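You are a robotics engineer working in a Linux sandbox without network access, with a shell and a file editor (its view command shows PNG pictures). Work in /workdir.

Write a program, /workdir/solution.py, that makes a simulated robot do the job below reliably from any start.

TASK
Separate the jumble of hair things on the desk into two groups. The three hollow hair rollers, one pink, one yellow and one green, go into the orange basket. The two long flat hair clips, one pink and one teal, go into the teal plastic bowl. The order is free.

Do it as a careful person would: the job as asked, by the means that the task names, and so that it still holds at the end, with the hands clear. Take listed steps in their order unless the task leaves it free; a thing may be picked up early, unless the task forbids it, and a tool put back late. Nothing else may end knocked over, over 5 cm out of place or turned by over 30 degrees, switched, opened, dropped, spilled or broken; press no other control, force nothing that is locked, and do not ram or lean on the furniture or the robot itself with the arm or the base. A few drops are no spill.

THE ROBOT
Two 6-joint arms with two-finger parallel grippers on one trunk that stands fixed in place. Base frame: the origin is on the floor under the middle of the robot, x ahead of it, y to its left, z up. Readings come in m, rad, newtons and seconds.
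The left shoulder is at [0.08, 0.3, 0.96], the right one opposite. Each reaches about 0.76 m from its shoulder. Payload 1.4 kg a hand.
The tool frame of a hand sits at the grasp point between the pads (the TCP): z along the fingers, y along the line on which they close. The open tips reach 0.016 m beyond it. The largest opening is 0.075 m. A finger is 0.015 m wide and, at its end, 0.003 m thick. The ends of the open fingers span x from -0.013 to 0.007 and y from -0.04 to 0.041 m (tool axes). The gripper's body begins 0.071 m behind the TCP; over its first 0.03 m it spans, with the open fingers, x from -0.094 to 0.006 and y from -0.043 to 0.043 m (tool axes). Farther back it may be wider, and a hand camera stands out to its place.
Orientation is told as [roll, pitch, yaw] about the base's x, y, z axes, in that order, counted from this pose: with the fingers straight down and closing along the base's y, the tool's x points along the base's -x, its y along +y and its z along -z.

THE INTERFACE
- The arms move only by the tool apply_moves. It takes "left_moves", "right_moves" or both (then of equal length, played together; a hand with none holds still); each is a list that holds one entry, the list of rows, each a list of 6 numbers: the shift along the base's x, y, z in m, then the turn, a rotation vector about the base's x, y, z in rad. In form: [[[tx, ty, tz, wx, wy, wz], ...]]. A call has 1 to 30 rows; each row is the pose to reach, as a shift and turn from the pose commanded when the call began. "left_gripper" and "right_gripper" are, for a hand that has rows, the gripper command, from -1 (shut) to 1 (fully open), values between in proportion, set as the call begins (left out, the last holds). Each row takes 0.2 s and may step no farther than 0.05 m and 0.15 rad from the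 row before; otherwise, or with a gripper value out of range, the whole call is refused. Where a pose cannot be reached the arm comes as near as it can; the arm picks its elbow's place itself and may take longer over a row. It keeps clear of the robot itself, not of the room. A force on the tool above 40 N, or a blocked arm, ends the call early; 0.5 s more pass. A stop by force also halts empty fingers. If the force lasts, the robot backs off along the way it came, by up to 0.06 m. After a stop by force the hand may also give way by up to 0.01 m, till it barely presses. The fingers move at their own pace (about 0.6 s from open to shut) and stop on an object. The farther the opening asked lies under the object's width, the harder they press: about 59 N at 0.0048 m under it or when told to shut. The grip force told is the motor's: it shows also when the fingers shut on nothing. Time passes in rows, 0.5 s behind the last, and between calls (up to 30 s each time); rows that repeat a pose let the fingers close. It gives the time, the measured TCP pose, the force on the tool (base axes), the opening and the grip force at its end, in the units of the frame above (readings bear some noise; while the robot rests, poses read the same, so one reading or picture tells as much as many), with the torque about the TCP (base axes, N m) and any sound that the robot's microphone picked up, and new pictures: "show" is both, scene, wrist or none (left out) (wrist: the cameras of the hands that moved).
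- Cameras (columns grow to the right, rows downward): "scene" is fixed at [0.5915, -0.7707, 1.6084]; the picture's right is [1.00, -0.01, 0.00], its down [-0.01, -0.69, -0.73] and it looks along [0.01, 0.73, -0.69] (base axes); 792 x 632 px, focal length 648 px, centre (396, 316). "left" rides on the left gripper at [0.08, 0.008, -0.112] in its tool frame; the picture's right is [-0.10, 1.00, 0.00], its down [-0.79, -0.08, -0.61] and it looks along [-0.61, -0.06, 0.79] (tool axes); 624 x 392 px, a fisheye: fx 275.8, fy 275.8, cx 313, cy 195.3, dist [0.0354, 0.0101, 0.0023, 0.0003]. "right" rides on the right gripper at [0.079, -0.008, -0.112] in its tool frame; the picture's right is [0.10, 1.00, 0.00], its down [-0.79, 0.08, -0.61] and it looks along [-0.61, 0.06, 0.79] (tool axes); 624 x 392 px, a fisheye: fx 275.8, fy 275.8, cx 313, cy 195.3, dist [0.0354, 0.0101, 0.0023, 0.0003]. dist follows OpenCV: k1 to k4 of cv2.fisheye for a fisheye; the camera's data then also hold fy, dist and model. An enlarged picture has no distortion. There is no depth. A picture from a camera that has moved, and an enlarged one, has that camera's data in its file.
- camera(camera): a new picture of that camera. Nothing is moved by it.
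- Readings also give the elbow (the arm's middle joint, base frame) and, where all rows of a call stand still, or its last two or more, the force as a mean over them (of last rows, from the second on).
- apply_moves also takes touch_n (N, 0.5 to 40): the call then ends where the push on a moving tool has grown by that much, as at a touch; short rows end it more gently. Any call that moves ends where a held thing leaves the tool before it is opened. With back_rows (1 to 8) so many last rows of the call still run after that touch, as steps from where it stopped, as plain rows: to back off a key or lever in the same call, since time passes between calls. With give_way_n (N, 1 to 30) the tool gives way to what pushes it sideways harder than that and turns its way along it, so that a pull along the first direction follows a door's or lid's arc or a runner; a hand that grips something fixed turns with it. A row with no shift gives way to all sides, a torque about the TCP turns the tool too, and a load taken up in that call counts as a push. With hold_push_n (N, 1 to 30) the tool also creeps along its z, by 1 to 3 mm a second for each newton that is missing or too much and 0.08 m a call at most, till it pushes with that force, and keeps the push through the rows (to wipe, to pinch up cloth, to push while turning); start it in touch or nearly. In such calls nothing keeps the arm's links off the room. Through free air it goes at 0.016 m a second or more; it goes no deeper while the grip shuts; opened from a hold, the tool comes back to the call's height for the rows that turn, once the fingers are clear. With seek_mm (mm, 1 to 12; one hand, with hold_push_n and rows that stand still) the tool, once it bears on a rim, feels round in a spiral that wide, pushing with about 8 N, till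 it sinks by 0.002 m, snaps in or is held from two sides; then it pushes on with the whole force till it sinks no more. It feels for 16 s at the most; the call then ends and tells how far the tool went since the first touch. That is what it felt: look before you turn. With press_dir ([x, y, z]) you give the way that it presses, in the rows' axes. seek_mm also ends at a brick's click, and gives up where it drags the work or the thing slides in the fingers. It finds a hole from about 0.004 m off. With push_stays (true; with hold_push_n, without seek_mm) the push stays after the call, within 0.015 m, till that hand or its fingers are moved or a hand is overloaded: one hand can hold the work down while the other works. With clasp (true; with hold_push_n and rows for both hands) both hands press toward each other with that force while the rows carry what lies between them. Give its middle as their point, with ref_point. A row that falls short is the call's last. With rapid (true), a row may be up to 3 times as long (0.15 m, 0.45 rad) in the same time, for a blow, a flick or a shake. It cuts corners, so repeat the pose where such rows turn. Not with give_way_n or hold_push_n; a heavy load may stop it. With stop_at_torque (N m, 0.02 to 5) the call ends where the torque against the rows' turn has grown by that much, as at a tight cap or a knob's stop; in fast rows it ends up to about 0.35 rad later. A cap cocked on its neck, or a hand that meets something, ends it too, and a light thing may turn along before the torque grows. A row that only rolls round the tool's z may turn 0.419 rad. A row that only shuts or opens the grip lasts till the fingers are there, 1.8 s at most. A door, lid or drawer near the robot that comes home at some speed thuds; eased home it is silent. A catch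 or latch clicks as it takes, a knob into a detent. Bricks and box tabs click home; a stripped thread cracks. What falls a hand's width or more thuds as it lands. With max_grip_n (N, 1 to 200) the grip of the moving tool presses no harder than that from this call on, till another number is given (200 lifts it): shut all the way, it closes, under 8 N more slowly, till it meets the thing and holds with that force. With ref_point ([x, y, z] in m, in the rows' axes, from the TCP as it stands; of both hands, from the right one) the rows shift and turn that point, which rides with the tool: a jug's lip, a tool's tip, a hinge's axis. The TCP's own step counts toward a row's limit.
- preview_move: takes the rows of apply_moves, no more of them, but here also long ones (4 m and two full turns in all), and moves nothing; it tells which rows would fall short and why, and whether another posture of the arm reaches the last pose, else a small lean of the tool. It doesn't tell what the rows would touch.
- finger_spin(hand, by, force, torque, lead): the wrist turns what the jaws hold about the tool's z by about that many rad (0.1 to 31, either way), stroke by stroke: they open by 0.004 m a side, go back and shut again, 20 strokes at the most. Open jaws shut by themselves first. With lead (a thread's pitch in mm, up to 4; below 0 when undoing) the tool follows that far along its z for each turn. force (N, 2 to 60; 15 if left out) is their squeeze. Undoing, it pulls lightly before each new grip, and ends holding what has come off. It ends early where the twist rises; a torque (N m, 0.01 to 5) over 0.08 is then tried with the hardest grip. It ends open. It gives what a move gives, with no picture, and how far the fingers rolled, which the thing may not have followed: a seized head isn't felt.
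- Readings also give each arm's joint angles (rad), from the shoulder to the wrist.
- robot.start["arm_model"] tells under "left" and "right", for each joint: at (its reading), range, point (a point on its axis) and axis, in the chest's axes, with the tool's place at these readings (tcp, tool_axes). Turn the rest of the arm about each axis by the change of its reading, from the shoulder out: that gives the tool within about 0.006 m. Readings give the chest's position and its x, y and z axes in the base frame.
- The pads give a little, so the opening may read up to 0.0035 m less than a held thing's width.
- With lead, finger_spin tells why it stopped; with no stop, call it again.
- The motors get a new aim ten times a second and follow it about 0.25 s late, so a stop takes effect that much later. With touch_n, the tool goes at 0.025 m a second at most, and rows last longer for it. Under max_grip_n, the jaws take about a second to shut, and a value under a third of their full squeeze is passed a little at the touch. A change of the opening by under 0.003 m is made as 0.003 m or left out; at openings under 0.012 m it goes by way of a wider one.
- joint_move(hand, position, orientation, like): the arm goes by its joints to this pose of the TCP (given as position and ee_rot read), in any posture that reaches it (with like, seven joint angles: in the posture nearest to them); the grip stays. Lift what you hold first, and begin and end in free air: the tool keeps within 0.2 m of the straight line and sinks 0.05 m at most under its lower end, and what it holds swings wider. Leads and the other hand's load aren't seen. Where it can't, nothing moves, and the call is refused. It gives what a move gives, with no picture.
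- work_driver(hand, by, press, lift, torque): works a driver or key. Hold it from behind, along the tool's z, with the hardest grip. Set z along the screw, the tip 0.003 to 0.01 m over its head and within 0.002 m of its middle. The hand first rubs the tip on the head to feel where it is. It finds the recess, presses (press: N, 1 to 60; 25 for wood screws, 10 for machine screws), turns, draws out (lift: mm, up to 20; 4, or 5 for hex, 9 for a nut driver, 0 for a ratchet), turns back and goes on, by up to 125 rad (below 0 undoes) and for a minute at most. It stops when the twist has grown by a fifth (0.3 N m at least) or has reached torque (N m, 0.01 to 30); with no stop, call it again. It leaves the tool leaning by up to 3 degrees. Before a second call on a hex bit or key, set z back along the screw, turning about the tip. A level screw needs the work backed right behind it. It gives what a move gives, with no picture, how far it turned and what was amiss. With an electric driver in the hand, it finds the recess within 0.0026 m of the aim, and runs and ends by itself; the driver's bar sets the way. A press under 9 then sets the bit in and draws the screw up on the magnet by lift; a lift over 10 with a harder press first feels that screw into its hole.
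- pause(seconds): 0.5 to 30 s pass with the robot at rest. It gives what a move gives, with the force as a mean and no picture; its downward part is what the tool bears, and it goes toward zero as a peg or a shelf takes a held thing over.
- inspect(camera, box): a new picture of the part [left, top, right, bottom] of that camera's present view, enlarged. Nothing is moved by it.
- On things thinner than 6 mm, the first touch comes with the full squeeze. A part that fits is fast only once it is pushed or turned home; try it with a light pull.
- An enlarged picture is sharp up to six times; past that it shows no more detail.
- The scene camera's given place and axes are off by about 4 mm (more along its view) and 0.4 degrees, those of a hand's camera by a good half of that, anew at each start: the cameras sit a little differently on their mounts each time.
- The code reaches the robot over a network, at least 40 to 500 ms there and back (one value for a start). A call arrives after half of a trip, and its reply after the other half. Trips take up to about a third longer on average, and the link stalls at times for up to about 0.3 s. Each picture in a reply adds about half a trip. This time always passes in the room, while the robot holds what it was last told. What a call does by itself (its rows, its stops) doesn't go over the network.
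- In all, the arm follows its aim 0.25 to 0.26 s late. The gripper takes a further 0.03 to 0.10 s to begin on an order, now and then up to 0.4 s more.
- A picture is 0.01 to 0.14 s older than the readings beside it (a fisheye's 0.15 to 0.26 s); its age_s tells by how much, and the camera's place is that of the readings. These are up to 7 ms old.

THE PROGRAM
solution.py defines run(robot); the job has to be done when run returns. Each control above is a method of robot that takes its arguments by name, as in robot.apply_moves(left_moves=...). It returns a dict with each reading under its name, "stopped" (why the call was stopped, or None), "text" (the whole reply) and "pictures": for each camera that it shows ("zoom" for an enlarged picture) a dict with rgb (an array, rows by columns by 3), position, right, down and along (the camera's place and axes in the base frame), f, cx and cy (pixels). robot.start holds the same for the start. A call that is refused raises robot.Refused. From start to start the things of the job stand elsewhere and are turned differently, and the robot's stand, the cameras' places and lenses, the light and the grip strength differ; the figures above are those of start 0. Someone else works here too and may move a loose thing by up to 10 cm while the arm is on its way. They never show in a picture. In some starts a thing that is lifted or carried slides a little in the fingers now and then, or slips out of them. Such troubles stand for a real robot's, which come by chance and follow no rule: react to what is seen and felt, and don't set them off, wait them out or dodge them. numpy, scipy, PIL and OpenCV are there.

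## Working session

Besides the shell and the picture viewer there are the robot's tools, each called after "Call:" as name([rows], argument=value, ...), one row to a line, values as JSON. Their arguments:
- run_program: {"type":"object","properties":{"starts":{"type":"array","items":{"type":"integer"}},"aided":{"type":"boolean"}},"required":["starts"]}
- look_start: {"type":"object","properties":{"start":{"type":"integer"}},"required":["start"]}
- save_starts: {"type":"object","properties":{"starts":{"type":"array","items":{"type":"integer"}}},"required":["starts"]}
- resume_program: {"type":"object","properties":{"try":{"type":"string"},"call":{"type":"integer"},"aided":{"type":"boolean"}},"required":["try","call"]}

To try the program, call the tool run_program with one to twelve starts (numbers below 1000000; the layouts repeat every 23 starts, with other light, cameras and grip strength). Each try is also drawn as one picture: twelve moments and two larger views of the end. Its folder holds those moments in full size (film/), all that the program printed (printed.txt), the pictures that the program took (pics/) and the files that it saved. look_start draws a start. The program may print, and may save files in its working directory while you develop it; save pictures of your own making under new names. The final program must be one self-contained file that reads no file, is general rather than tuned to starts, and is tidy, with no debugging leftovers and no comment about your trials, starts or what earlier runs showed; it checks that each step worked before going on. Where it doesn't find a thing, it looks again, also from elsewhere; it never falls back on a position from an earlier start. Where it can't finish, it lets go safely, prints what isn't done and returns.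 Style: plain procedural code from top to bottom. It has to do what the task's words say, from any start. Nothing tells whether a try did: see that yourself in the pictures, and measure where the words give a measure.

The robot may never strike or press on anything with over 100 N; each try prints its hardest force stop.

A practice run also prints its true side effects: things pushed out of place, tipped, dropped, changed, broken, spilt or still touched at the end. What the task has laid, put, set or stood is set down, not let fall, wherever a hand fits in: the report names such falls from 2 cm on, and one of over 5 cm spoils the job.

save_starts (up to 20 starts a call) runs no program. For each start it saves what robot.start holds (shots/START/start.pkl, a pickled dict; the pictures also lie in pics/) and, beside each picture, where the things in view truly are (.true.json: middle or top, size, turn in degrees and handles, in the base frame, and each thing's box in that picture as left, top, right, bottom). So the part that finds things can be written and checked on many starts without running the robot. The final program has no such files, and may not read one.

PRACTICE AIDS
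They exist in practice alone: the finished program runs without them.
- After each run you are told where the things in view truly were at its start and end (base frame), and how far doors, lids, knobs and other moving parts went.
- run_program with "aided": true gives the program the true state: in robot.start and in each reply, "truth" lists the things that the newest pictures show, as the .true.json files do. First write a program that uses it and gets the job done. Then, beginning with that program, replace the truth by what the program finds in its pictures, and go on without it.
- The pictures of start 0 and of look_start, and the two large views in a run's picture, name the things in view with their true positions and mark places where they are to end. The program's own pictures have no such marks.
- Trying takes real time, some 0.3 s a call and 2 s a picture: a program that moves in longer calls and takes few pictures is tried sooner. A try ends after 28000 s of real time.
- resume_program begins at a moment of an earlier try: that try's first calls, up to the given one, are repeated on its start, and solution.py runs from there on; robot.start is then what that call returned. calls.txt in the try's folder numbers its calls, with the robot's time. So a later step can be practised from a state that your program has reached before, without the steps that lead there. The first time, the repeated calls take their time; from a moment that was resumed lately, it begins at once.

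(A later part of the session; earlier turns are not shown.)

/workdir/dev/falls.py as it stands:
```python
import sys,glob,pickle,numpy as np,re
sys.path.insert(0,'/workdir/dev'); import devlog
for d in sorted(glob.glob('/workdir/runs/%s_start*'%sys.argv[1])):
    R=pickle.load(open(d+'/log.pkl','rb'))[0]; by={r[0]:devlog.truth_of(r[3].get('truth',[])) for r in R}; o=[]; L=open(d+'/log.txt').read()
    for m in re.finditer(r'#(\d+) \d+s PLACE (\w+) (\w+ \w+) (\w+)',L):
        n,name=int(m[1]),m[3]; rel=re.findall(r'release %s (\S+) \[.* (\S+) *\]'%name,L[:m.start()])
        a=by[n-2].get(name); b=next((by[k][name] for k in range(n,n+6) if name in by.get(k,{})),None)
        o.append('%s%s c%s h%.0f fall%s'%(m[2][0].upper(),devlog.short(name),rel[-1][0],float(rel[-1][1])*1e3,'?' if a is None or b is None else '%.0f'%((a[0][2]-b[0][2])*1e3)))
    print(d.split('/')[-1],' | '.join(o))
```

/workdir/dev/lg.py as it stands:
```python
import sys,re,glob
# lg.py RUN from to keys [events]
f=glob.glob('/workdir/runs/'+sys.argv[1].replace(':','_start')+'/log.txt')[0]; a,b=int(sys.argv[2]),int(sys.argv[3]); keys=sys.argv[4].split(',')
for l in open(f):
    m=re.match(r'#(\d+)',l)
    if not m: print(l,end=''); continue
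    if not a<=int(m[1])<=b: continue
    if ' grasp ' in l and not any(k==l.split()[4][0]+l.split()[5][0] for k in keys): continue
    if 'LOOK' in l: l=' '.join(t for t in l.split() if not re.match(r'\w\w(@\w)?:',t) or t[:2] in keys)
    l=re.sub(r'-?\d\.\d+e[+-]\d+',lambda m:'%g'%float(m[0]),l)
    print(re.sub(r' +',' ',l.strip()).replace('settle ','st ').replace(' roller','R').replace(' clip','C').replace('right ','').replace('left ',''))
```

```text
truly, parts that move: sectioning clip jaw turns from 0 (shut) to 24 (open) degrees: -0 at the start, -0 to -0 on the way, -0 at the end; sectioning clip jaw turns from 0 (shut) to 24 (open) degrees: -0 at the start, -0 to -0 on the way, -0 at the end; second station desk right drawer slides from 0 (shut) to 250 (open) mm: 0 at the start, 0 to 0 on the way, 0 at the end; second station desk left drawer slides from 0 (shut) to 250 (open) mm: 0 at the start, 0 to 0 on the way, 0 at the end; sectioning clip jaw turns from 0 (shut) to 24 (open) degrees: -0 at the start, -0 to -0 on the way, -0 at the end; sectioning clip jaw turns from 0 (shut) to 24 (open) degrees: -0 at the start, -0 to -0 on the way, -0 at the end; sectioning clip jaw turns from 0 (shut) to 24 (open) degrees: -0 at the start, -0 to -0 on the way, -0 at the end; sectioning clip jaw turns from 0 (shut) to 24 (open) degrees: -0 at the start, -0 to -0 on the way, -0 at the end

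start 384: the program ran to its end; ended at 377 s after 131 calls; force stops 0; side effects: none; picture: runs/020_start384/film.png
truly, at the start (base frame, m): hair roller middle [0.623, 0.226, 0.874], turned -97.0 degrees; roller basket middle [0.641, 0.031, 0.897], turned -94.0 degrees; hair roller middle [0.682, 0.275, 0.874], turned -87.0 degrees; hair roller middle [0.687, 0.2, 0.874], turned 128.0 degrees; sectioning clip middle [0.549, -0.183, 0.847], turned -92.0 degrees; tint bowl middle [0.571, -0.321, 0.872], turned -94.0 degrees; sectioning clip middle [0.566, -0.146, 0.847], turned -92.0 degrees; sectioning clip jaw middle [0.549, -0.189, 0.854], turned to -0.0 degrees (shut 0.0, open 24.0); sectioning clip jaw middle [0.565, -0.153, 0.854], turned to -0.0 degrees (shut 0.0, open 24.0); second station desk right drawer middle [0.597, -0.303, 0.735], slid to 0.0 (shut 0.0, open 0.25); hair ties box middle [0.611, -0.468, 0.863], turned -94.0 degrees; hair oil bottle middle [0.546, -0.543, 0.908], turned -94.0 degrees; second station desk left drawer middle [0.627, 0.12, 0.735], slid to 0.0 (shut 0.0, open 0.25); samples box middle [0.769, -0.286, 0.914], turned -94.0 degrees; hair gel bottle middle [0.707, -0.525, 0.898], turned -94.0 degrees; samples box middle [0.774, -0.22, 0.914], turned -94.0 degrees
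truly, at the end (base frame, m): hair roller middle [0.648, 0.094, 0.878], turned -84.0 degrees; roller basket middle [0.641, 0.031, 0.897], turned -94.0 degrees; hair roller middle [0.587, 0.058, 0.878], turned -115.0 degrees; hair roller middle [0.603, -0.002, 0.878], turned -162.0 degrees; sectioning clip middle [0.654, -0.313, 0.862], turned 177.0 degrees; tint bowl middle [0.651, -0.333, 0.872], turned -93.0 degrees; sectioning clip middle [0.651, -0.319, 0.874], turned -49.0 degrees; sectioning clip jaw middle [0.654, -0.326, 0.878], turned to -0.0 degrees (shut 0.0, open 24.0); sectioning clip jaw middle [0.646, -0.313, 0.867], turned to -0.0 degrees (shut 0.0, open 24.0); hair ties box middle [0.611, -0.468, 0.863], turned -94.0 degrees; hair oil bottle middle [0.546, -0.543, 0.908], turned -94.0 degrees; samples box middle [0.769, -0.286, 0.914], turned -94.0 degrees; samples box middle [0.774, -0.22, 0.914], turned -94.0 degrees; hair pins box middle [0.787, 0.322, 0.928], turned -86.0 degrees; second station desk right drawer middle [0.597, -0.303, 0.735], slid to 0.0 (shut 0.0, open 0.25); samples box middle [0.779, -0.155, 0.914], turned -94.0 degrees
truly, parts that move: sectioning clip jaw turns from 0 (shut) to 24 (open) degrees: -0 at the start, -0 to -0 on the way, -0 at the end; sectioning clip jaw turns from 0 (shut) to 24 (open) degrees: -0 at the start, -0 to -0 on the way, -0 at the end; second station desk right drawer slides from 0 (shut) to 250 (open) mm: 0 at the start, 0 to 0 on the way, 0 at the end; second station desk left drawer slides from 0 (shut) to 250 (open) mm: 0 at the start, 0 to 0 on the way, 0 at the end; sectioning clip jaw turns from 0 (shut) to 24 (open) degrees: -0 at the start, -0 to -0 on the way, -0 at the end; sectioning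 clip jaw turns from 0 (shut) to 24 (open) degrees: 0 at the start, 0 to 0 on the way, -0 at the end; sectioning clip jaw turns from 0 (shut) to 24 (open) degrees: 0.1 at the start, 0.1 to 0.1 on the way, 0.1 at the end; sectioning clip jaw turns from 0 (shut) to 24 (open) degrees: 0.1 at the start, 0.1 to 0.1 on the way, 0.1 at the end

start 371: the program ran to its end; ended at 351 s after 130 calls; force stops 0; side effects: none; picture: runs/020_start371/film.png
truly, at the start (base frame, m): hair roller middle [0.61, 0.164, 0.874], turned 175.0 degrees; roller basket middle [0.604, -0.009, 0.897], turned -88.0 degrees; hair roller middle [0.584, 0.26, 0.874], turned -168.0 degrees; hair roller middle [0.513, 0.373, 0.874], turned -114.0 degrees; sectioning clip middle [0.534, -0.231, 0.847], turned -86.0 degrees; tint bowl middle [0.571, -0.366, 0.872], turned -88.0 degrees; sectioning clip middle [0.547, -0.193, 0.847], turned -86.0 degrees; sectioning clip jaw middle [0.535, -0.238, 0.854], turned to -0.0 degrees (shut 0.0, open 24.0); sectioning clip jaw middle [0.547, -0.199, 0.854], turned to -0.0 degrees (shut 0.0, open 24.0); second station desk right drawer middle [0.595, -0.346, 0.735], slid to 0.0 (shut 0.0, open 0.25); hair ties box middle [0.626, -0.508, 0.863], turned -88.0 degrees; hair pins box middle [0.719, 0.295, 0.928], turned -80.0 degrees; second station desk left drawer middle [0.581, 0.078, 0.735], slid to 0.0 (shut 0.0, open 0.25); hair oil bottle middle [0.568, -0.59, 0.908], turned -88.0 degrees; samples box middle [0.764, -0.311, 0.914], turned -88.0 degrees; samples box middle [0.762, -0.246, 0.914], turned -88.0 degrees
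truly, at the end (base frame, m): hair roller middle [0.606, 0.056, 0.878], turned -176.0 degrees; roller basket middle [0.604, -0.009, 0.897], turned -88.0 degrees; hair roller middle [0.551, 0.015, 0.878], turned 168.0 degrees; hair roller middle [0.56, -0.054, 0.878], turned -107.0 degrees; sectioning clip middle [0.572, -0.35, 0.863], turned -143.0 degrees; tint bowl middle [0.571, -0.366, 0.872], turned -88.0 degrees; sectioning clip middle [0.585, -0.357, 0.87], turned 50.0 degrees; sectioning clip jaw middle [0.565, -0.353, 0.867], turned to -0.0 degrees (shut 0.0, open 24.0); sectioning clip jaw middle [0.588, -0.354, 0.879], turned to -0.0 degrees (shut 0.0, open 24.0); hair pins box middle [0.719, 0.295, 0.928], turned -80.0 degrees; samples box middle [0.762, -0.246, 0.914], turned -88.0 degrees; samples box middle [0.764, -0.311, 0.914], turned -88.0 degrees; hair ties box middle [0.626, -0.508, 0.863], turned -88.0 degrees; samples box middle [0.76, -0.18, 0.914], turned -88.0 degrees; sample box middle [0.761, -0.214, 0.893], turned -88.0 degrees; balayage board middle [0.512, 0.65, 1.057], turned -26.0 degrees
truly, parts that move: sectioning clip jaw turns from 0 (shut) to 24 (open) degrees: -0 at the start, -0 to -0 on the way, -0 at the end; sectioning clip jaw turns from 0 (shut) to 24 (open) degrees: -0 at the start, -0 to -0 on the way, -0 at the end; second station desk right drawer slides from 0 (shut) to 250 (open) mm: 0 at the start, 0 to 0 on the way, 0 at the end; second station desk left drawer slides from 0 (shut) to 250 (open) mm: 0 at the start, 0 to 0 on the way, 0 at the end; sectioning clip jaw turns from 0 (shut) to 24 (open) degrees: -0 at the start, -0 to -0 on the way, -0 at the end; sectioning clip jaw turns from 0 (shut) to 24 (open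) degrees: -0 at the start, -0 to -0 on the way, -0 at the end; sectioning clip jaw turns from 0 (shut) to 24 (open) degrees: -0 at the start, -0 to -0 on the way, -0 at the end; sectioning clip jaw turns from 0 (shut) to 24 (open) degrees: -0 at the start, -0 to -0 on the way, -0 at the end

start 30: the program ran to its end; ended at 424 s after 142 calls; force stops 0; side effects: none; picture: runs/020_start30/film.png
truly, at the start (base frame, m): hair roller middle [0.642, 0.117, 0.874], turned -103.0 degrees; roller basket middle [0.594, -0.08, 0.897], turned -93.0 degrees; hair roller middle [0.507, 0.259, 0.874], turned 155.0 degrees; hair roller middle [0.62, 0.288, 0.874], turned 7.0 degrees; sectioning clip middle [0.505, -0.295, 0.847], turned -91.0 degrees; tint bowl middle [0.529, -0.433, 0.872], turned -93.0 degrees; sectioning clip middle [0.521, -0.258, 0.847], turned -91.0 degrees; sectioning clip jaw middle [0.504, -0.302, 0.854], turned to -0.0 degrees (shut 0.0, open 24.0); sectioning clip jaw middle [0.521, -0.265, 0.854], turned to -0.0 degrees (shut 0.0, open 24.0); second station desk right drawer middle [0.554, -0.415, 0.735], slid to 0.0 (shut 0.0, open 0.25); hair ties box middle [0.571, -0.579, 0.863], turned -93.0 degrees; balayage board middle [0.562, 0.585, 1.057], turned -31.0 degrees; sample box middle [0.732, -0.298, 0.893], turned -93.0 degrees; samples box middle [0.73, -0.33, 0.914], turned -93.0 degrees; samples box middle [0.734, -0.264, 0.914], turned -93.0 degrees; samples box middle [0.726, -0.396, 0.914], turned -93.0 degrees
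truly, at the end (base frame, m): hair roller middle [0.539, -0.099, 0.878], turned -71.0 degrees; roller basket middle [0.595, -0.08, 0.897], turned -93.0 degrees; hair roller middle [0.559, -0.04, 0.878], turned 118.0 degrees; hair roller middle [0.627, -0.016, 0.878], turned -58.0 degrees; sectioning clip middle [0.533, -0.418, 0.864], turned 108.0 degrees; tint bowl middle [0.529, -0.433, 0.872], turned -93.0 degrees; sectioning clip middle [0.518, -0.417, 0.867], turned 106.0 degrees; sectioning clip jaw middle [0.518, -0.412, 0.875], turned to -0.0 degrees (shut 0.0, open 24.0); sectioning clip jaw middle [0.534, -0.41, 0.868], turned to -0.0 degrees (shut 0.0, open 24.0); balayage board middle [0.562, 0.585, 1.057], turned -31.0 degrees; hair pins box middle [0.736, 0.212, 0.928], turned -85.0 degrees; samples box middle [0.73, -0.33, 0.914], turned -93.0 degrees; samples box middle [0.734, -0.264, 0.914], turned -93.0 degrees; samples box middle [0.726, -0.396, 0.914], turned -93.0 degrees; samples box middle [0.738, -0.198, 0.914], turned -93.0 degrees; sample box middle [0.732, -0.298, 0.893], turned -93.0 degrees
truly, parts that move: sectioning clip jaw turns from 0 (shut) to 24 (open) degrees: -0 at the start, -0 to -0 on the way, -0 at the end; sectioning clip jaw turns from 0 (shut) to 24 (open) degrees: -0 at the start, -0 to -0 on the way, -0 at the end; second station desk right drawer slides from 0 (shut) to 250 (open) mm: 0 at the start, 0 to 0 on the way, 0 at the end; second station desk left drawer slides from 0 (shut) to 250 (open) mm: 0 at the start, 0 to 0 on the way, 0 at the end; sectioning clip jaw turns from 0 (shut) to 24 (open) degrees: -0 at the start, -0 to -0 on the way, -0 at the end; sectioning clip jaw turns from 0 (shut) to 24 (open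) degrees: -0 at the start, -0 to -0 on the way, -0 at the end; sectioning clip jaw turns from 0 (shut) to 24 (open) degrees: -0 at the start, -0 to -0 on the way, -0 at the end; sectioning clip jaw turns from 0 (shut) to 24 (open) degrees: -0 at the start, -0 to -0 on the way, -0 at the end

start 318: the program ran to its end; ended at 364 s after 127 calls; force stops 0; side effects: none; picture: runs/020_start318/film.png
truly, at the start (base frame, m): hair roller middle [0.606, 0.299, 0.874], turned -116.0 degrees; roller basket middle [0.581, 0.094, 0.897], turned -86.0 degrees; hair roller middle [0.521, 0.266, 0.874], turned -100.0 degrees; hair roller middle [0.543, 0.481, 0.874], turned 49.0 degrees; sectioning clip middle [0.52, -0.131, 0.847], turned -84.0 degrees; tint bowl middle [0.561, -0.265, 0.872], turned -86.0 degrees; sectioning clip middle [0.531, -0.093, 0.847], turned -84.0 degrees; sectioning clip jaw middle [0.52, -0.138, 0.854], turned to -0.0 degrees (shut 0.0, open 24.0); sectioning clip jaw middle [0.531, -0.099, 0.854], turned to -0.0 degrees (shut 0.0, open 24.0); second station desk right drawer middle [0.584, -0.244, 0.735], slid to 0.0 (shut 0.0, open 0.25); second station desk left drawer middle [0.554, 0.179, 0.735], slid to 0.0 (shut 0.0, open 0.25); hair ties box middle [0.622, -0.405, 0.863], turned -86.0 degrees; hair oil bottle middle [0.567, -0.489, 0.908], turned -86.0 degrees; hair pins box middle [0.684, 0.402, 0.928], turned -78.0 degrees; hair gel bottle middle [0.725, -0.447, 0.898], turned -86.0 degrees; samples box middle [0.752, -0.203, 0.914], turned -86.0 degrees
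truly, at the end (base frame, m): hair roller middle [0.525, 0.109, 0.878], turned -129.0 degrees; roller basket middle [0.581, 0.094, 0.897], turned -86.0 degrees; hair roller middle [0.581, 0.152, 0.878], turned -87.0 degrees; hair roller middle [0.542, 0.05, 0.878], turned 39.0 degrees; sectioning clip middle [0.561, -0.251, 0.863], turned -66.0 degrees; tint bowl middle [0.561, -0.265, 0.872], turned -86.0 degrees; sectioning clip middle [0.545, -0.241, 0.87], turned 73.0 degrees; sectioning clip jaw middle [0.544, -0.236, 0.878], turned to -0.0 degrees (shut 0.0, open 24.0); sectioning clip jaw middle [0.565, -0.255, 0.87], turned to -0.0 degrees (shut 0.0, open 24.0); hair oil bottle middle [0.567, -0.489, 0.908], turned -86.0 degrees; hair pins box middle [0.684, 0.402, 0.928], turned -78.0 degrees; hair ties box middle [0.622, -0.405, 0.863], turned -86.0 degrees; samples box middle [0.752, -0.203, 0.914], turned -86.0 degrees; samples box middle [0.748, -0.137, 0.914], turned -86.0 degrees; second station desk right drawer middle [0.584, -0.244, 0.735], slid to 0.0 (shut 0.0, open 0.25); second station desk left drawer middle [0.554, 0.179, 0.735], slid to 0.0 (shut 0.0, open 0.25)
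truly, parts that move: sectioning clip jaw turns from 0 (shut) to 24 (open) degrees: -0 at the start, -0 to -0 on the way, -0 at the end; sectioning clip jaw turns from 0 (shut) to 24 (open) degrees: -0 at the start, -0 to -0 on the way, -0 at the end; second station desk right drawer slides from 0 (shut) to 250 (open) mm: 0 at the start, 0 to 0 on the way, 0 at the end; second station desk left drawer slides from 0 (shut) to 250 (open) mm: 0 at the start, 0 to 0 on the way, 0 at the end; white cart top right drawer slides from 0 (shut) to 304 (open) mm: 0 at the start, 0 to 0 on the way, 0 at the end; sectioning clip jaw turns from 0 (shut) to 24 (open) degrees: -0 at the start, -0 to -0 on the way, -0 at the end; sectioning clip jaw turns from 0 (shut) to 24 (open) degrees: -0 at the start, -0 to -0 on the way, -0 at the end; sectioning clip jaw turns from 0 (shut) to 24 (open) degrees: -0 at the start, -0 to -0 on the way, -0 at the end

start 211: the program ran to its end; ended at 353 s after 131 calls; force stops 0; side effects: none; picture: runs/020_start211/film.png
truly, at the start (base frame, m): hair roller middle [0.481, 0.305, 0.874], turned -86.0 degrees; roller basket middle [0.622, 0.04, 0.897], turned -87.0 degrees; hair roller middle [0.57, 0.394, 0.874], turned 165.0 degrees; hair roller middle [0.652, 0.365, 0.874], turned -129.0 degrees; sectioning clip middle [0.557, -0.184, 0.847], turned -85.0 degrees; tint bowl middle [0.596, -0.318, 0.872], turned -87.0 degrees; sectioning clip middle [0.569, -0.145, 0.847], turned -85.0 degrees; sectioning clip jaw middle [0.557, -0.191, 0.854], turned to -0.0 degrees (shut 0.0, open 24.0); sectioning clip jaw middle [0.569, -0.152, 0.854], turned to -0.0 degrees (shut 0.0, open 24.0); second station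 desk right drawer middle [0.619, -0.298, 0.735], slid to 0.0 (shut 0.0, open 0.25); hair ties box middle [0.653, -0.459, 0.863], turned -87.0 degrees; hair oil bottle middle [0.598, -0.542, 0.908], turned -87.0 degrees; balayage board middle [0.516, 0.697, 1.057], turned -25.0 degrees; white cart top right drawer middle [0.482, 0.735, 0.786], slid to 0.0 (shut 0.0, open 0.304); samples box middle [0.788, -0.26, 0.914], turned -87.0 degrees; samples box middle [0.785, -0.194, 0.914], turned -87.0 degrees
truly, at the end (base frame, m): hair roller middle [0.575, 0.061, 0.878], turned -113.0 degrees; roller basket middle [0.622, 0.04, 0.897], turned -87.0 degrees; hair roller middle [0.584, -0.006, 0.878], turned 167.0 degrees; hair roller middle [0.618, 0.106, 0.878], turned 171.0 degrees; sectioning clip middle [0.598, -0.298, 0.863], turned 66.0 degrees; tint bowl middle [0.597, -0.316, 0.872], turned -87.0 degrees; sectioning clip middle [0.582, -0.31, 0.87], turned -71.0 degrees; sectioning clip jaw middle [0.584, -0.313, 0.879], turned to -0.0 degrees (shut 0.0, open 24.0); sectioning clip jaw middle [0.599, -0.293, 0.87], turned to -0.0 degrees (shut 0.0, open 24.0); hair pins box middle [0.731, 0.346, 0.928], turned -79.0 degrees; hair ties box middle [0.653, -0.459, 0.863], turned -87.0 degrees; hair oil bottle middle [0.598, -0.542, 0.908], turned -87.0 degrees; samples box middle [0.788, -0.26, 0.914], turned -87.0 degrees; second station desk right drawer middle [0.619, -0.298, 0.735], slid to 0.0 (shut 0.0, open 0.25); samples box middle [0.785, -0.194, 0.914], turned -87.0 degrees; samples box middle [0.781, -0.128, 0.914], turned -87.0 degrees
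truly, parts that move: sectioning clip jaw turns from 0 (shut) to 24 (open) degrees: -0 at the start, -0 to -0 on the way, -0 at the end; sectioning clip jaw turns from 0 (shut) to 24 (open) degrees: -0 at the start, -0 to -0 on the way, -0 at the end; second station desk right drawer slides from 0 (shut) to 250 (open) mm: 0 at the start, 0 to 0 on the way, 0 at the end; white cart top right drawer slides from 0 (shut) to 304 (open) mm: 0 at the start, 0 to 0 on the way, 0 at the end; second station desk left drawer slides from 0 (shut) to 250 (open) mm: 0 at the start, 0 to 0 on the way, 0 at the end; sectioning clip jaw turns from 0 (shut) to 24 (open) degrees: -0 at the start, -0 to -0 on the way, -0 at the end; sectioning clip jaw turns from 0 (shut) to 24 (open) degrees: -0 at the start, -0 to -0 on the way, -0 at the end; sectioning clip jaw turns from 0 (shut) to 24 (open) degrees: -0 at the start, -0 to -0 on the way, -0 at the end
```

```bash
cd /workdir && ls runs | sed 's/_start.*//' | sort | uniq -c; cat dev/sm.sh; dev/sm.sh 020 | cut -c1-220 | head -150; python3 dev/falls.py 020 | tail -20
```

```text
      4 008
      8 009
     12 010
      8 011
     10 012
     12 013
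     12 020
#!/bin/bash
for d in /workdir/runs/$1_start*; do echo "== $(basename $d) looks $(grep -c LOOK $d/log.txt) $(cat $d/printed.txt | head -3)"; grep -h "STOP\|NOTE\|moved\|False\|REFU\|Error\|None$" $d/log.txt | cut -c1-130 | sed 's/  */ /g; s/truth moved/mv/; s/ at \[[^]]*\]//'; grep CHANGED $d/log.txt | tail -n +3 | sed "s/ .*CHANGED//; s/'//g; s/ roller/R/g; s/ clip/C/g" | tr '\n' ' '; echo; done
== 020_start102 looks 45 
#55 157s mv green roller [ 3. 1. -9.]
#81 219s mv yellow roller [ 2. -5. -8.]
#95 263s settle right False tol1.5 miss [-1.5 0. 4.1] 0.1deg F [-2.4, 0.9, 5.2]
#108 292s mv pink clip [ -1. -3. -12.]
#118 315s settle right False tol1.5 miss [0.2 1.1 1.3] 0.2deg F [-6.8, -2.0, 0.9]
#130 336s mv teal clip [ -3. 1. -10.]

== 020_start108 looks 44 
#25 96s mv green roller [-4. 1. -7.]
#56 180s mv pink roller [ 2. 5. -7.]
#82 252s mv yellow roller [ 25. 14. -21.]
#93 297s mv teal clip [8. 0. 0.]
#103 319s mv pink clip [ 3. 2. -12.]
#125 377s mv teal clip [-11. 6. -8.]

== 020_start211 looks 45 

== 020_start30 looks 56 
#89 282s mv yellow roller [ 7. -6. -5.]
#102 328s mv teal clip [65. -7. 0.]
#115 360s mv pink clip [ 1. 2. -14.]
#138 412s mv teal clip [ 12. 3. -22.]
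#21 [pinkC] #23 [pin box] #24 [pin box] #29 [pin box, pinkC] #94 [pin box] #104 [tealC] #107 [pin box] #110 [pin box] #128 [pin box] #131 [pin box] #141 [pin box, pinkC] 
== 020_start310 looks 45 
#74 232s mv yellow roller [ 3. 6. -6.]
#80 262s mv bowl [51. 30. 0.]
#81 263s mv bowl [30. 18. 0.]
#97 303s mv pink clip [ -4. -4. -14.]
#81 [bowl] 
== 020_start318 looks 44 

== 020_start319 looks 47 
#25 95s mv pink roller [-1. 0. -8.]
#81 273s mv bowl [68. 67. 0.]
#89 290s mv teal clip [8. 1. 0.]
#101 319s mv pink clip [-6. -1. -9.]
#122 369s mv teal clip [ 8. 2. -12.]
#82 [bowl] #91 [tealC] #94 [tealC] #114 [greenR] 
== 020_start325 looks 44 
#49 149s mv pink roller [-1. 9. -7.]
#100 277s mv pink clip [ 1. 2. -16.]
#125 328s mv teal clip [-10. 10. -11.]

== 020_start333 looks 43 
#45 151s mv pink roller [ 6. 2. -7.]

== 020_start371 looks 45 
#48 150s mv pink roller [ 1. 9. -3.]
#101 290s mv pink clip [ 0. 2. -12.]
#128 347s mv teal clip [-11. 3. -9.]

== 020_start384 looks 43 
#48 157s mv pink roller [ 2. 3. -12.]
#81 266s mv bowl [ 61. -11. 0.]
#82 267s mv bowl [12. -2. 0.]
#98 308s mv bowl [8. 2. 0.]
#99 310s mv pink clip [-21. -6. -20.]
#128 370s mv teal clip [-15. -6. -6.]
#103 [pinkC] 
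== 020_start392 looks 44 
#89 249s settle right False tol1.5 miss [ 1.5 -0.6 5.3] 0.5deg F [-5.7, -2.0, 2.0]
#103 277s mv pink clip [ 1. -5. -10.]
#46 [pinkC] 
020_start102 Lpr c0.41 h5 fall2 | Lgr c0.55 h6 fall9 | Lyr c1.02 h13 fall8 | Rpc c1.17 h4 fall12 | Rtc c1.70 h4 fall10
020_start108 Lgr c0.37 h4 fall7 | Lpr c0.50 h6 fall8 | Lyr c1.16 h4 fall21 | Rpc c1.07 h4 fall12 | Rtc c1.53 h4 fall13
020_start211 Lpr c0.40 h4 fall7 | Lgr c0.53 h5 fall6 | Lyr c0.59 h5 fall4 | Rpc c1.17 h4 fall4 | Rtc c1.40 h4 fall4
020_start30 Lgr c0.43 h4 fall1 | Lpr c0.76 h5 fall4 | Lyr c1.29 h8 fall7 | Rpc c1.28 h4 fall14 | Rtc c1.62 h4 fall22
020_start310 Lgr c0.45 h4 fall6 | Lpr c0.71 h5 fall3 | Lyr c0.98 h9 fall6 | Rpc c1.18 h4 fall14 | Rtc c1.37 h4 fall7
020_start318 Lpr c0.35 h4 fall5 | Lgr c0.53 h4 fall4 | Lyr c0.40 h4 fall1 | Rpc c1.05 h4 fall7 | Rtc c1.38 h4 fall4
020_start319 Lpr c0.33 h4 fall8 | Lgr c0.66 h5 fall4 | Lyr c0.88 h11 fall7 | Rpc c1.53 h5 fall9 | Rtc c1.61 h4 fall12
020_start325 Lgr c0.35 h4 fall5 | Lpr c0.83 h10 fall7 | Lyr c0.73 h6 fall6 | Rpc c1.27 h4 fall16 | Rtc c1.53 h4 fall15
020_start333 Lgr c0.35 h4 fall7 | Lpr c0.77 h8 fall9 | Lyr c0.69 h6 fall5 | Rpc c1.13 h5 fall7 | Rtc c1.43 h4 fall5
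020_start371 Lgr c0.35 h4 fall4 | Lpr c0.74 h7 fall3 | Lyr c0.79 h5 fall5 | Rpc c1.24 h6 fall12 | Rtc c1.59 h4 fall14
020_start384 Lgr c0.36 h4 fall6 | Lpr c0.61 h8 fall12 | Lyr c1.02 h11 fall3 | Rpc c1.54 h4 fall20 | Rtc c1.16 h4 fall6
020_start392 Lpr c0.35 h4 fall4 | Lgr c0.68 h7 fall4 | Lyr c0.44 h4 fall3 | Rpc c0.98 h4 fall10 | Rtc c1.39 h4 fall5
```

```bash
cd /workdir && sed -n 280,291p src/a_model.py; sed -n 1,150p src/b_see.py
```

```text
    value, random = cost(pool), world["random"]
    for size, keep in zip(np.geomspace(1.3, 0.2, rounds), np.geomspace(parents, 1, rounds).astype(int)):
        pool = pool[np.argsort(value)[:keep]]
        broods = (len(pool), 8 * parents // len(pool))
        jumps = random.normal(size=broods + pool.shape[1:]) * random.uniform(0, size, broods + (1,)) * step
        jumps[:, 0] = 0
        young = np.clip(pool[:, None] + jumps, *bounds)
        values = cost(np.vstack(young)).reshape(broods)
        pool, value = young[np.arange(len(pool)), values.argmin(1)], values.min(1)
    return pool[value.argmin()], value.min()


# ---------------------------------------------------------------- seeing

def lens_scale(picture, angle):
    return 1 + sum(k * angle ** (2 * n + 2) for n, k in enumerate(picture["dist"]))


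def project(picture, pose, points):
    """Pixels of points, for a camera at that pose."""
    seen = (points - pose[0]) @ pose[1]
    if picture.get("model") == "fisheye":
        radius = np.hypot(seen[..., 0], seen[..., 1]) + 1e-12
        angle = np.arctan2(radius, seen[..., 2])
        scale = angle * lens_scale(picture, angle) / radius
    else:
        scale = 1 / np.maximum(seen[..., 2], 0.02)
    return seen[..., :2] * (picture["f"] * scale)[..., None] + [picture["cx"], picture["cy"]]


def rays(picture, pixels):
    """Unit directions through pixels, in the camera's axes."""
    flat = (pixels - [picture["cx"], picture["cy"]]) / picture["f"]
    radius = np.linalg.norm(flat, axis=-1, keepdims=True) + 1e-12
    angle = np.arctan(radius)
    if picture.get("model") == "fisheye":
        for _ in range(8):
            angle = radius / lens_scale(picture, angle)
    return np.concatenate([flat / radius * np.sin(angle), np.cos(angle)], -1)


def grown(mask, pixels):
    return cv2.dilate(mask.astype(np.uint8), np.ones((2 * pixels + 1,) * 2, np.uint8)) > 0


def balanced(rgb, robot):
    """A picture, smoothed and rid of the colour cast that shows on the grey robot. Clipped channels stay clipped."""
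    smooth = cv2.GaussianBlur(np.asarray(rgb, np.float32) / 255, (0, 0), 0.7)
    grey = smooth[robot & (smooth.min(2) > 0.04) & (smooth.max(2) < 0.95)][::7]
    cast = np.median(grey / grey.mean(1, keepdims=True), axis=0) if len(grey) > 100 else 1
    return np.minimum(smooth * cast ** (smooth ** 12 - 1), 1)


def colour_masks(rgb):
    """A mask for each colour, ending where the colour has fallen to half its strength nearby."""
    hue, saturation, value = cv2.split(cv2.cvtColor(rgb, cv2.COLOR_RGB2HSV))
    chroma = saturation * value
    warm = (hue > 20) & (hue < 63) & (saturation > 0.3) & (chroma > 0.22)
    plain = warm & (saturation > 0.7) & (value < 0.95)
    orange_hue = np.clip(np.median(hue[plain]), 28, 35) if plain.sum() > 300 else 32
    shaded_yellow = (hue > orange_hue + 10) & (hue < 63) & (saturation > 0.6) & (chroma > 0.08)
    masks = {
        "orange": warm,
        # Highlights turn orange toward yellow, but they also make it paler.
        "yellow": (warm | shaded_yellow) & (hue > orange_hue + 7 + 30 * np.maximum(0.78 - saturation, 0)),
        "green": (hue > 72) & (hue < 152) & (saturation > 0.18) & (chroma > 0.05),
        "teal": (hue > 158) & (hue < 196) & (saturation > 0.25) & (chroma > 0.12),
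        "blue": (hue > 200) & (hue < 228) & (saturation > 0.35) & (chroma > 0.14),
        "pink": (hue > 303) & (hue < 352) & (saturation > 0.18) & (chroma > 0.15),
    }
    for colour, mask in masks.items():
        strongest = cv2.dilate(np.where(mask, chroma, 0), np.ones((5, 5), np.uint8))
        masks[colour] = mask & (chroma > 0.5 * strongest)
    return masks


def robot_mask(world, camera, picture):
    """Where the robot itself, or the edge of the lens, hides the desk."""
    pose = camera_pose(world, camera)
    mask = np.ones(picture["rgb"].shape[:2], np.uint8)
    mask[1:-1, 1:-1] = 0
    for hand in HANDS:
        gap = world["arms"][hand]["gap"]
        if hand == camera:
            blocks = [[(x, side * (gap / 2 + y), z) for z, back, front, thick in FINGER[n:n + 2]
                       for x in (back, front) for y in (0, thick)] for side in (-1, 1) for n in range(5)]
            blocks += [[(x, y + dy, z) for x in (-0.09, 0.009) for dy in (0, 0.022) for z in (-0.058, -0.14)]
                       for y in np.arange(-3, 3) * 0.022]
            for block in blocks:
                pixels = project(picture, pose, placed(np.array(block), *hand_pose(world, hand)))
                cv2.fillConvexPoly(mask, cv2.convexHull(pixels.astype(np.int32)), 1)
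            rows, columns = np.indices(mask.shape)
            mask[np.hypot(columns - picture["cx"], rows - picture["cy"]) > 1.12 * picture["f"]] = 1
            continue
        centres, radii = link_balls(true_arm(world, hand), true_joints(world, hand))
        balls = hand_balls(gap)
        centres, radii = np.vstack([centres, placed(balls[:, :3], *hand_pose(world, hand))]), np.r_[radii, balls[:, 3]]
        sizes = picture["f"] * (radii + 0.008) / np.linalg.norm(centres - pose[0], axis=1)
        for (column, row), size in zip(project(picture, pose, centres), sizes):
            cv2.circle(mask, (int(column), int(row)), int(size) + 1, 1, -1)
    return grown(mask, 2 if camera == "scene" else 5)


def new_view(world, camera, picture):
    """A picture with its colour masks, their filled patches and the patches' edges (pixels, rays, outward ways)."""
    blind = robot_mask(world, camera, picture)
    view = dict(camera=camera, picture=picture, blind=blind, masks=colour_masks(balanced(picture["rgb"], blind)),
                patches={}, edges={})
    for colour, mask in view["masks"].items():
        closed = cv2.morphologyEx(mask.astype(np.uint8), cv2.MORPH_CLOSE, np.ones((5, 5), np.uint8))
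        contours = [c for c in cv2.findContours(closed, cv2.RETR_EXTERNAL, cv2.CHAIN_APPROX_NONE)[0]
                    if cv2.contourArea(c) > 12]
        filled = cv2.drawContours(np.zeros_like(closed), contours, -1, 1, -1)
        view["patches"][colour] = filled > 0
        pixels = np.concatenate([c[::2, 0] for c in contours] + [np.zeros((0, 2), int)])
        pixels = pixels[~view["blind"][pixels[:, 1], pixels[:, 0]]]
        slope = np.stack(np.gradient(cv2.GaussianBlur(filled.astype(np.float32), (0, 0), 1.2))[::-1], -1)
        outward = -slope[pixels[:, 1], pixels[:, 0]]
        outward /= np.linalg.norm(outward, axis=1, keepdims=True) + 1e-9
        edge = rays(picture, pixels + 0.5 + 0.4 * outward)
        beyond = rays(picture, pixels + 0.5 + 1.4 * outward) - edge
        view["edges"][colour] = pixels, edge, beyond / (np.linalg.norm(beyond, axis=1, keepdims=True) + 1e-12)
    return view


def silhouette(world, view, name, parts=None):
    mask = np.zeros(view["blind"].shape, np.uint8)
    camera, pose = camera_pose(world, view["camera"]), thing_pose(world, name)
    for part in parts or world["things"][name]["parts"]:
        points = placed(part, *pose)
        points = points[(points - camera[0]) @ camera[1][:, 2] > -0.3 * np.linalg.norm(points - camera[0], axis=1)]
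        if len(points) > 2:
            cv2.fillConvexPoly(mask, cv2.convexHull(project(view["picture"], camera, points).astype(np.int32)), 1)
    return mask > 0


def mouth(world, view, name):
    return silhouette(world, view, name, [lathe(world["things"][name]["wall"][-2:-1])])


def alike(world, name, other):
    """Whether colour alone cannot be trusted to tell two things apart."""
    colours = {world["things"][name]["colour"], world["things"][other]["colour"]}
    return len(colours) == 1 or colours == {"yellow", "orange"}


def outline_misses(parts, eye, edge, outward, slack):
    """How far edge rays pass outside a thing's outline (rad), with the outline's normal and distance there."""
    found = []
    for part in parts:
        distance = np.linalg.norm(part - eye, axis=1)
        toward = (part - eye) / distance[:, None]
        middle = toward.mean(0) / np.linalg.norm(toward.mean(0))
        flat = toward @ np.linalg.svd(middle[None])[2][1:].T / np.maximum(toward @ middle, 0.02)[:, None]
        ring = cv2.convexHull(flat.astype(np.float32), returnPoints=False)[:, 0]
        normals = np.cross(toward[ring], toward[np.roll(ring, 1)])
        normals *= -np.sign(normals @ middle)[:, None] / (np.linalg.norm(normals, axis=1, keepdims=True) + 1e-12)
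        side = ((edge + slack * outward) @ normals.T).argmax(1)
        first, second = ring[side], ring[side - 1]
        to_first, to_second = (np.linalg.norm(edge - toward[end], axis=1) for end in (first, second))
        depth = (distance[first] * to_second + distance[second] * to_first) / (to_first + to_second + 1e-12)
        found.append(np.c_[(edge * normals[side]).sum(1), normals[side], depth, (edge @ normals.T).max(1)])
```

```bash
cd /workdir && python3 dev/lg.py 020:30 92 142 BO,pc,tc | cut -c1-230
```

```text
#92 303s gap 33.0 -> 33.1 0.0
#92 303s path risk 0.00
#94 307s LOOK sr 2.5 BO:4,10,-1/-0[1.1/1.2] pc:4,10,0/1[1.0/1.6] tc:3,8,2/-1[1.5/2.0] CHANGED ['pin box']
#95 311s LOOK sr 2.2 BO:4,9,-1/-0[1.1/1.2] pc:4,10,0/1[1.0/1.6] tc:3,8,2/-2[1.5/2.0]
#95 311s grasp pinkC 0.82 gap33 [ 0.776 -0.191 -0.016 0.299 0.036 0. ]
#95 311s path risk 0.00
#97 316s LOOK sr 1.7 BO:4,9,-1/-0[1.2/1.4] pc:3,10,0/1[0.8/1.0] tc:3,8,2/-1[1.3/1.7]
#97 316s grasp pinkC 0.80 gap33 [ 0.776 -0.191 -0.014 0.299 0.036 0. ]
#98 320s st True tol4.0 at [ 0.503 -0.323 0.887] miss [-0.9 -0.2 -2. ] 0.5deg F [-4.6, -0.3, 0.1]
#99 321s LOOK sr 2.3 BO:3,9,-1/-0[1.3/1.5] pc:3,9,0/1[0.7/0.9] tc:4,8,2/-1[1.3/1.6]
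#99 321s grasp pinkC 0.80 gap33 [ 0.775 -0.19 -0.011 0.3 0.036 0. ]
#101 325s st True tol1.5 at [ 0.506 -0.324 0.863] miss [ 0. -0.3 -1.7] 0.2deg F [3.2, 0.7, 1.4]
#102 328s truth moved tealC [65. -7. 0.]
#102 328s gap 0.0 -> 11.6 21.9
#104 330s LOOK sr 1.4 BO:4,9,-1/-0[1.2/1.4] pc@H:0,9,2/4/t10(1) tc:3,12,0/0[-0.4/0.4] CHANGED ['tealC']
#105 333s LOOK sr 1.2 BO:4,9,-1/-0[1.3/1.4] pc@H:0,9,2/4/t9(1) tc:3,12,0/0[1.0/2.2]
#105 333s PICK pinkC True
#105 333s release pinkC 1.25 [-1.179 0.018 0.169 0.3 0.001 -0.002 0.004]
#105 333s path risk 0.00
#107 340s LOOK sr 1.8 BO:3,9,-1/-0[1.4/1.6] pc@H:3,11,-3/3/t14(17) tc:4,10,1/-1[1.3/2.4] CHANGED ['pin box']
#108 343s LOOK sr 1.6 BO:3,9,-1/-0[1.4/1.6] pc@H:3,11,-4/3/t14(17) tc:4,9,1/-1[1.3/2.4]
#108 343s release pinkC 1.30 [-1.176 0.02 0.173 0.301 0.001 -0.002 0.004]
#108 343s path risk 0.00
#110 349s LOOK sr 1.4 BO:4,9,-1/-0[1.1/1.3] pc@H:5,12,-2/4/t7(17) tc:3,9,1/-1[1.6/2.8] CHANGED ['pin box']
#111 352s LOOK sr 1.4 BO:4,11,-1/0[1.1/1.3] pc@H:5,13,-2/4/t6(17) tc:3,11,1/-1[1.6/2.8]
#111 352s release pinkC 1.28 [-1.167 0.019 0.174 0.301 0.001 -0.002 0.004]
#112 355s st True tol4.0 at [ 0.518 -0.368 0.902] miss [0.4 0.1 0.9] 0.6deg F [-0.1, 0.4, 1.5]
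#113 356s LOOK sr 1.6 BO:4,11,-1/0[0.9/1.1] pc@H:5,13,-2/4/t6(17) tc:3,12,1/-1[1.9/2.6]
#113 356s release pinkC 1.28 [-1.168 0.018 0.173 0.301 0.001 -0.001 0.004]
#114 359s st True tol3.0 at [ 0.519 -0.37 0.882] miss [0.6 0.1 1. ] 0.4deg F [3.3, -0.4, 2.5]
#115 360s truth moved pinkC [ 1. 2. -14.]
#115 360s gap 25.0 -> 24.6 0.0
#116 362s PLACE pinkC goal
#116 362s grasp tealC 0.48 gap33 [-0.146 0.074 0.438 0.354 0.024 0. ]
#116 362s grasp tealC 0.48 gap33 [0.393 0.076 0.44 0.335 0.024 0. ]
#117 368s gap 33.0 -> 32.5 0.1
#117 368s path risk 0.00
#119 374s LOOK sr 1.7 BO:4,11,-1/0[0.9/1.1] pc@G:3,12,7/4/t7(37)[0.2/1.0] tc:5,11,1/-0[0.9/2.2]
#119 374s grasp tealC 0.52 gap33 [0.39 0.075 0.447 0.335 0.024 0. ]
#120 378s st True tol4.0 at [ 0.571 -0.284 0.884] miss [-0.2 -1. 2.1] 0.5deg F [1.2, 0.0, 1.5]
#121 379s LOOK sr 2.0 BO:5,10,-1/0[1.0/1.2] pc@G:3,12,7/4/t7(37)[0.2/1.0] tc:5,11,1/1[0.9/1.5]
#121 379s grasp tealC 0.52 gap33 [0.393 0.068 0.449 0.334 0.024 0. ]
#123 383s st True tol1.5 at [ 0.575 -0.278 0.861] miss [ 0.1 0.1 -1.1] 0.3deg F [0.0, -0.3, 1.4]
#124 386s gap 0.0 -> 12.2 18.7
#126 388s LOOK sr 1.0 BO:5,10,-1/0[0.9/1.1] pc@G:3,12,7/4/t7(37)[0.2/1.0] tc@H:5,9,0/-0/t5(2)
#126 388s PICK tealC True
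#126 388s release tealC 1.59 [-1.314 0.228 -0.092 0.664 -0.021 -0.002 0.004]
#126 388s path risk 0.00
#128 394s LOOK sr 0.9 BO:5,9,-1/-0[1.6/1.8] pc@G:3,12,7/4/t7(37)[0.8/2.4] tc@H:4,10,-4/2/t17(14) CHANGED ['pin box']
#129 396s LOOK sr 0.8 BO:5,9,-1/-1[1.6/1.7] pc@G:3,12,7/4/t7(37)[0.9/2.4] tc@H:4,9,-5/2/t18(14)
#129 396s release tealC 1.70 [-1.339 0.223 -0.078 0.664 -0.022 -0.002 0.004]
#129 396s path risk 0.00
#131 402s LOOK sr 0.5 BO:4,9,-1/-0[1.2/1.3] pc@G:3,12,7/4/t7(37)[0.3/1.9] tc@H:5,11,-5/2/t37(31) CHANGED ['pin box']
#132 404s LOOK sr 0.5 BO:4,9,-1/-0[1.2/1.3] pc@G:3,12,7/4/t7(37)[0.3/1.8] tc@H:5,11,-6/2/t37(31)
#132 404s release tealC 1.65 [-1.355 0.219 -0.065 0.665 -0.021 -0.002 0.004]
#134 407s st True tol4.0 at [ 0.502 -0.39 0.927] miss [-0.8 0.6 -3.5] 0.8deg F [7.0, -2.1, -1.1]
#135 408s LOOK sr 0.8 BO:4,10,-1/0[0.9/1.0] pc@G:3,12,7/4/t7(37)[0.8/1.7] tc@H:6,11,-6/2/t37(32)
#135 408s release tealC 1.62 [-1.359 0.216 -0.057 0.664 -0.021 -0.002 0.004]
#137 411s st True tol3.0 at [ 0.503 -0.389 0.907] miss [0.1 0.1 1.7] 0.4deg F [-2.6, -0.5, -1.3]
#138 412s truth moved tealC [ 12. 3. -22.]
#138 412s gap 25.0 -> 25.2 0.0
#139 414s PLACE tealC goal
#139 414s path risk 0.00
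#141 418s LOOK srl 3.8 BO:4,10,-1/-0[1.2/1.5] pc@G:8,10,-2/-4/t6(34)[-0.1/0.8] tc@G:-6,10,11/4/t36(18)[0.9/1.5] CHANGED ['pin box', 'pinkC']
#142 423s LOOK srl 2.1 BO:4,10,-1/-0[1.2/1.5] pc@G:8,10,-2/-4/t6(34)[0.6/1.2] tc@G:-6,10,11/4/t36(18)[0.9/1.5]
#142 423s END real 1228s cpu 209s
```

```bash
cd /workdir && python3 dev/lg.py 020:108 84 97 BO,pc,tc | cut -c1-230; python3 dev/lg.py 020:319 80 96 BO,pc,tc | cut -c1-230;  python3 dev/lg.py 020:384 90 104 BO,pc,tc | cut -c1-230
```

```text
#84 268s grasp pinkC 0.72 gap33 [ 0.418 -0.154 0.031 0.44 0.034 0. ]
#85 276s gap 33.0 -> 33.0 0.0
#85 276s path risk 0.00
#87 280s LOOK sr 1.9 BO:1,10,0/1[0.9/0.9] pc:2,11,1/1[0.9/1.3] tc:3,9,1/1[0.8/1.1]
#87 280s grasp pinkC 0.61 gap33 [ 0.42 -0.151 0.03 0.44 0.034 0. ]
#87 280s path risk 0.00
#89 286s LOOK sr 1.2 BO:2,9,0/0[0.5/0.6] pc:1,10,1/1[0.7/1.0] tc:3,10,1/2[0.7/1.0]
#89 286s grasp pinkC 0.58 gap33 [ 0.418 -0.148 0.029 0.44 0.034 0. ]
#90 290s st True tol4.0 at [ 0.547 -0.209 0.886] miss [2.1 1.1 0.6] 0.4deg F [5.1, 2.4, 2.2]
#91 291s LOOK sr 0.8 BO:2,8,0/1[0.6/0.7] pc:2,10,1/1[0.5/0.7] tc:3,11,1/1[0.7/0.8]
#91 291s grasp pinkC 0.56 gap33 [ 0.42 -0.144 0.029 0.44 0.034 0. ]
#92 294s st True tol1.5 at [ 0.549 -0.209 0.862] miss [1.4 0.1 1. ] 0.2deg F [0.4, 1.2, 1.5]
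#93 297s truth moved tealC [8. 0. 0.]
#93 297s gap 0.0 -> 11.4 18.3
#95 300s LOOK sr 0.3 BO:2,9,0/1[0.6/0.7] pc@H:-1,9,0/1/t6(8) tc:-5,11,1/-7[-0.0/0.0]
#95 300s PICK pinkC True
#95 300s release pinkC 1.08 [ 0.713 -0.047 0.173 0.649 0.002 0. 0.004]
#95 300s path risk 0.00
#97 306s LOOK sr 0.6 BO:0,9,0/0[0.7/0.8] pc@H:0,10,-1/1/t14(14) tc:-4,10,1/-6[-0.1/0.1]
#97 306s release pinkC 1.08 [ 0.712 -0.047 0.173 0.649 0.002 0. 0.004]
#97 306s path risk 0.00
#80 268s LOOK sr 2.6 BO:6,3,0/-0[1.3/1.5] pc:6,2,0/1[1.4/2.0] tc:4,2,2/-1[1.5/2.0]
#80 268s grasp pinkC 0.66 gap33 [ 0.649 -0.112 0.039 0.537 0.035 0. ]
#80 268s path risk 0.00
#81 273s truth moved bowl [68. 67. 0.]
#82 274s LOOK sr 2.7 BO:3,1,0/0[-0.5/0.5] pc:5,3,0/1[1.2/1.9] tc:3,3,2/-1[1.4/1.9] CHANGED ['bowl']
#83 278s LOOK sr 1.8 BO:3,1,1/0[1.5/1.7] pc:4,3,0/1[1.2/1.9] tc:3,4,1/-0[1.4/1.8]
#83 278s grasp pinkC 0.75 gap33 [ 0.648 -0.125 0.036 0.537 0.035 0. ]
#85 282s st True tol4.0 at [ 0.554 -0.266 0.886] miss [-1.4 -1.1 -1.1] 0.2deg F [10.2, 1.8, 0.4]
#86 283s LOOK sr 2.3 BO:3,1,1/0[1.4/1.7] pc:4,4,0/1[0.9/1.6] tc:4,4,1/1[1.2/1.4]
#86 283s grasp pinkC 0.66 gap33 [ 0.648 -0.133 0.034 0.537 0.034 0. ]
#88 288s st True tol1.5 at [ 0.554 -0.265 0.862] miss [ 0.3 -0.3 -0.5] 0.3deg F [-5.0, -0.3, 1.0]
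#89 290s truth moved tealC [8. 1. 0.]
#89 290s gap 0.0 -> 11.7 19.3
#91 293s LOOK sr 1.0 BO:2,1,1/0[1.4/1.7] pc@H:1,2,0/1/t6(8) tc:-3,30,0/183[-0.1/0.9] CHANGED ['tealC']
#92 295s LOOK sr 1.0 BO:2,1,1/0[1.5/1.7] pc@H:0,1,0/1/t6(8) tc:-3,31,0/183[0.5/0.8]
#92 295s PICK pinkC True
#92 295s release pinkC 1.41 [-1.688 0.398 -0.098 0.322 0.006 0.001 0.005]
#92 295s path risk 0.00
#94 303s LOOK sr 1.6 BO:2,1,1/1[1.1/1.4] pc@H:4,2,2/0/t27(23) tc:4,2,0/1[0.3/1.2] CHANGED ['tealC']
#95 305s LOOK sr 1.3 BO:2,1,1/1[1.1/1.4] pc@H:4,2,2/0/t28(23) tc:4,1,0/1[1.6/2.1]
#95 305s release pinkC 1.53 [-1.678 0.398 -0.094 0.322 0.006 0.001 0.005]
#95 305s path risk 0.00
#91 288s LOOK sr 0.9 BO:-1,7,0/-29[0.4/0.5] pc@H:-1,9,-1/0/t6(8) tc:-2,9,1/2[0.6/0.9]
#91 288s PICK pinkC True
#91 288s release pinkC 1.47 [ 0.094 -0.002 0.589 0.485 0.032 0.008 0.004]
#91 288s path risk 0.00
#93 294s LOOK sr 1.4 BO:-2,7,0/-29[0.8/1.0] pc@H:1,7,-1/1/t27(27) tc:-2,10,1/1[1.8/2.4]
#93 294s release pinkC 1.54 [ 0.091 -0.001 0.576 0.485 0.032 0.008 0.004]
#93 294s path risk 0.00
#95 300s LOOK sr 1.5 BO:-2,8,-1/-30[0.8/1.3] pc@H:0,7,-2/0/t38(35) tc:-2,9,1/1[2.0/2.6]
#95 300s release pinkC 1.57 [ 0.084 -0.002 0.562 0.485 0.032 0.008 0.004]
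#96 304s st True tol4.0 at [ 0.636 -0.304 0.891] miss [-0. 0.2 1.1] 0.5deg F [-2.3, 1.3, 1.3]
#97 305s LOOK sr 1.8 BO:-2,8,-1/-31[0.5/1.0] pc@H:0,8,-2/-0/t37(33) tc:-2,9,1/1[1.7/2.3]
#97 305s release pinkC 1.54 [ 0.081 -0. 0.549 0.486 0.032 0.008 0.004]
#98 308s truth moved bowl [8. 2. 0.]
#98 308s st True tol3.0 at [ 0.642 -0.304 0.872] miss [-0.3 1.3 -1.9] 0.2deg F [-5.5, 1.2, -0.2]
#99 310s truth moved pinkC [-21. -6. -20.]
#99 310s gap 25.0 -> 25.5 0.1
#100 312s PLACE pinkC goal
#100 312s grasp tealC 0.30 gap33 [-0.063 0.102 -0.069 0.434 0.014 0. ]
#100 312s grasp tealC 0.30 gap33 [-0.054 0.102 -0.07 0.439 0.014 0. ]
#101 319s gap 33.0 -> 33.5 0.0
#101 319s path risk 0.00
#103 323s LOOK sr 2.9 BO:-5,10,-1/-32[0.6/1.0] pc@G:4,4,-9/-3/t6(12)[-0.1/0.8] tc:-2,9,1/1[1.0/1.3] CHANGED ['pinkC']
#103 323s grasp tealC 0.32 gap33 [-0.054 0.104 -0.071 0.439 0.014 0. ]
#103 323s path risk 0.00
```

```bash
cd /workdir && ls runs/020_start30 | head -20; cat dev/suffix.py | head -120; python3 dev/rp.py 020:30 2 1 raw tc 99r 104r 99s 104s
```

```text
calls.txt
film
film.png
log.pkl
log.txt
pics
printed.txt
solution.py


# ================================================================ DEV ONLY
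import sys as _sys, time as _time, pickle as _pickle
_sys.path.insert(0, '/workdir/dev')
import devlog as _devlog
run = _devlog.wrap(globals())Traceback (most recent call last):
  File "/workdir/dev/rp.py", line 45, in <module>
    if c=='scene': im=crop_at(im,w,c,P[c],sys.argv[5].replace('_',' '),scale=2)
                      ~~~~~~~^^^^^^^^^^^^^^^^^^^^^^^^^^^^^^^^^^^^^^^^^^^^^^^^^^
  File "/workdir/dev/rp.py", line 33, in crop_at
    u=project(pic,camera_pose(w,cam),thing_pose(w,name)[0]+[0,0,0.04])*scale
                                     ~~~~~~~~~~^^^^^^^^
  File "a_model", line 254, in thing_pose
  File "a_model", line 249, in own_pose
KeyError: 'tc'
```

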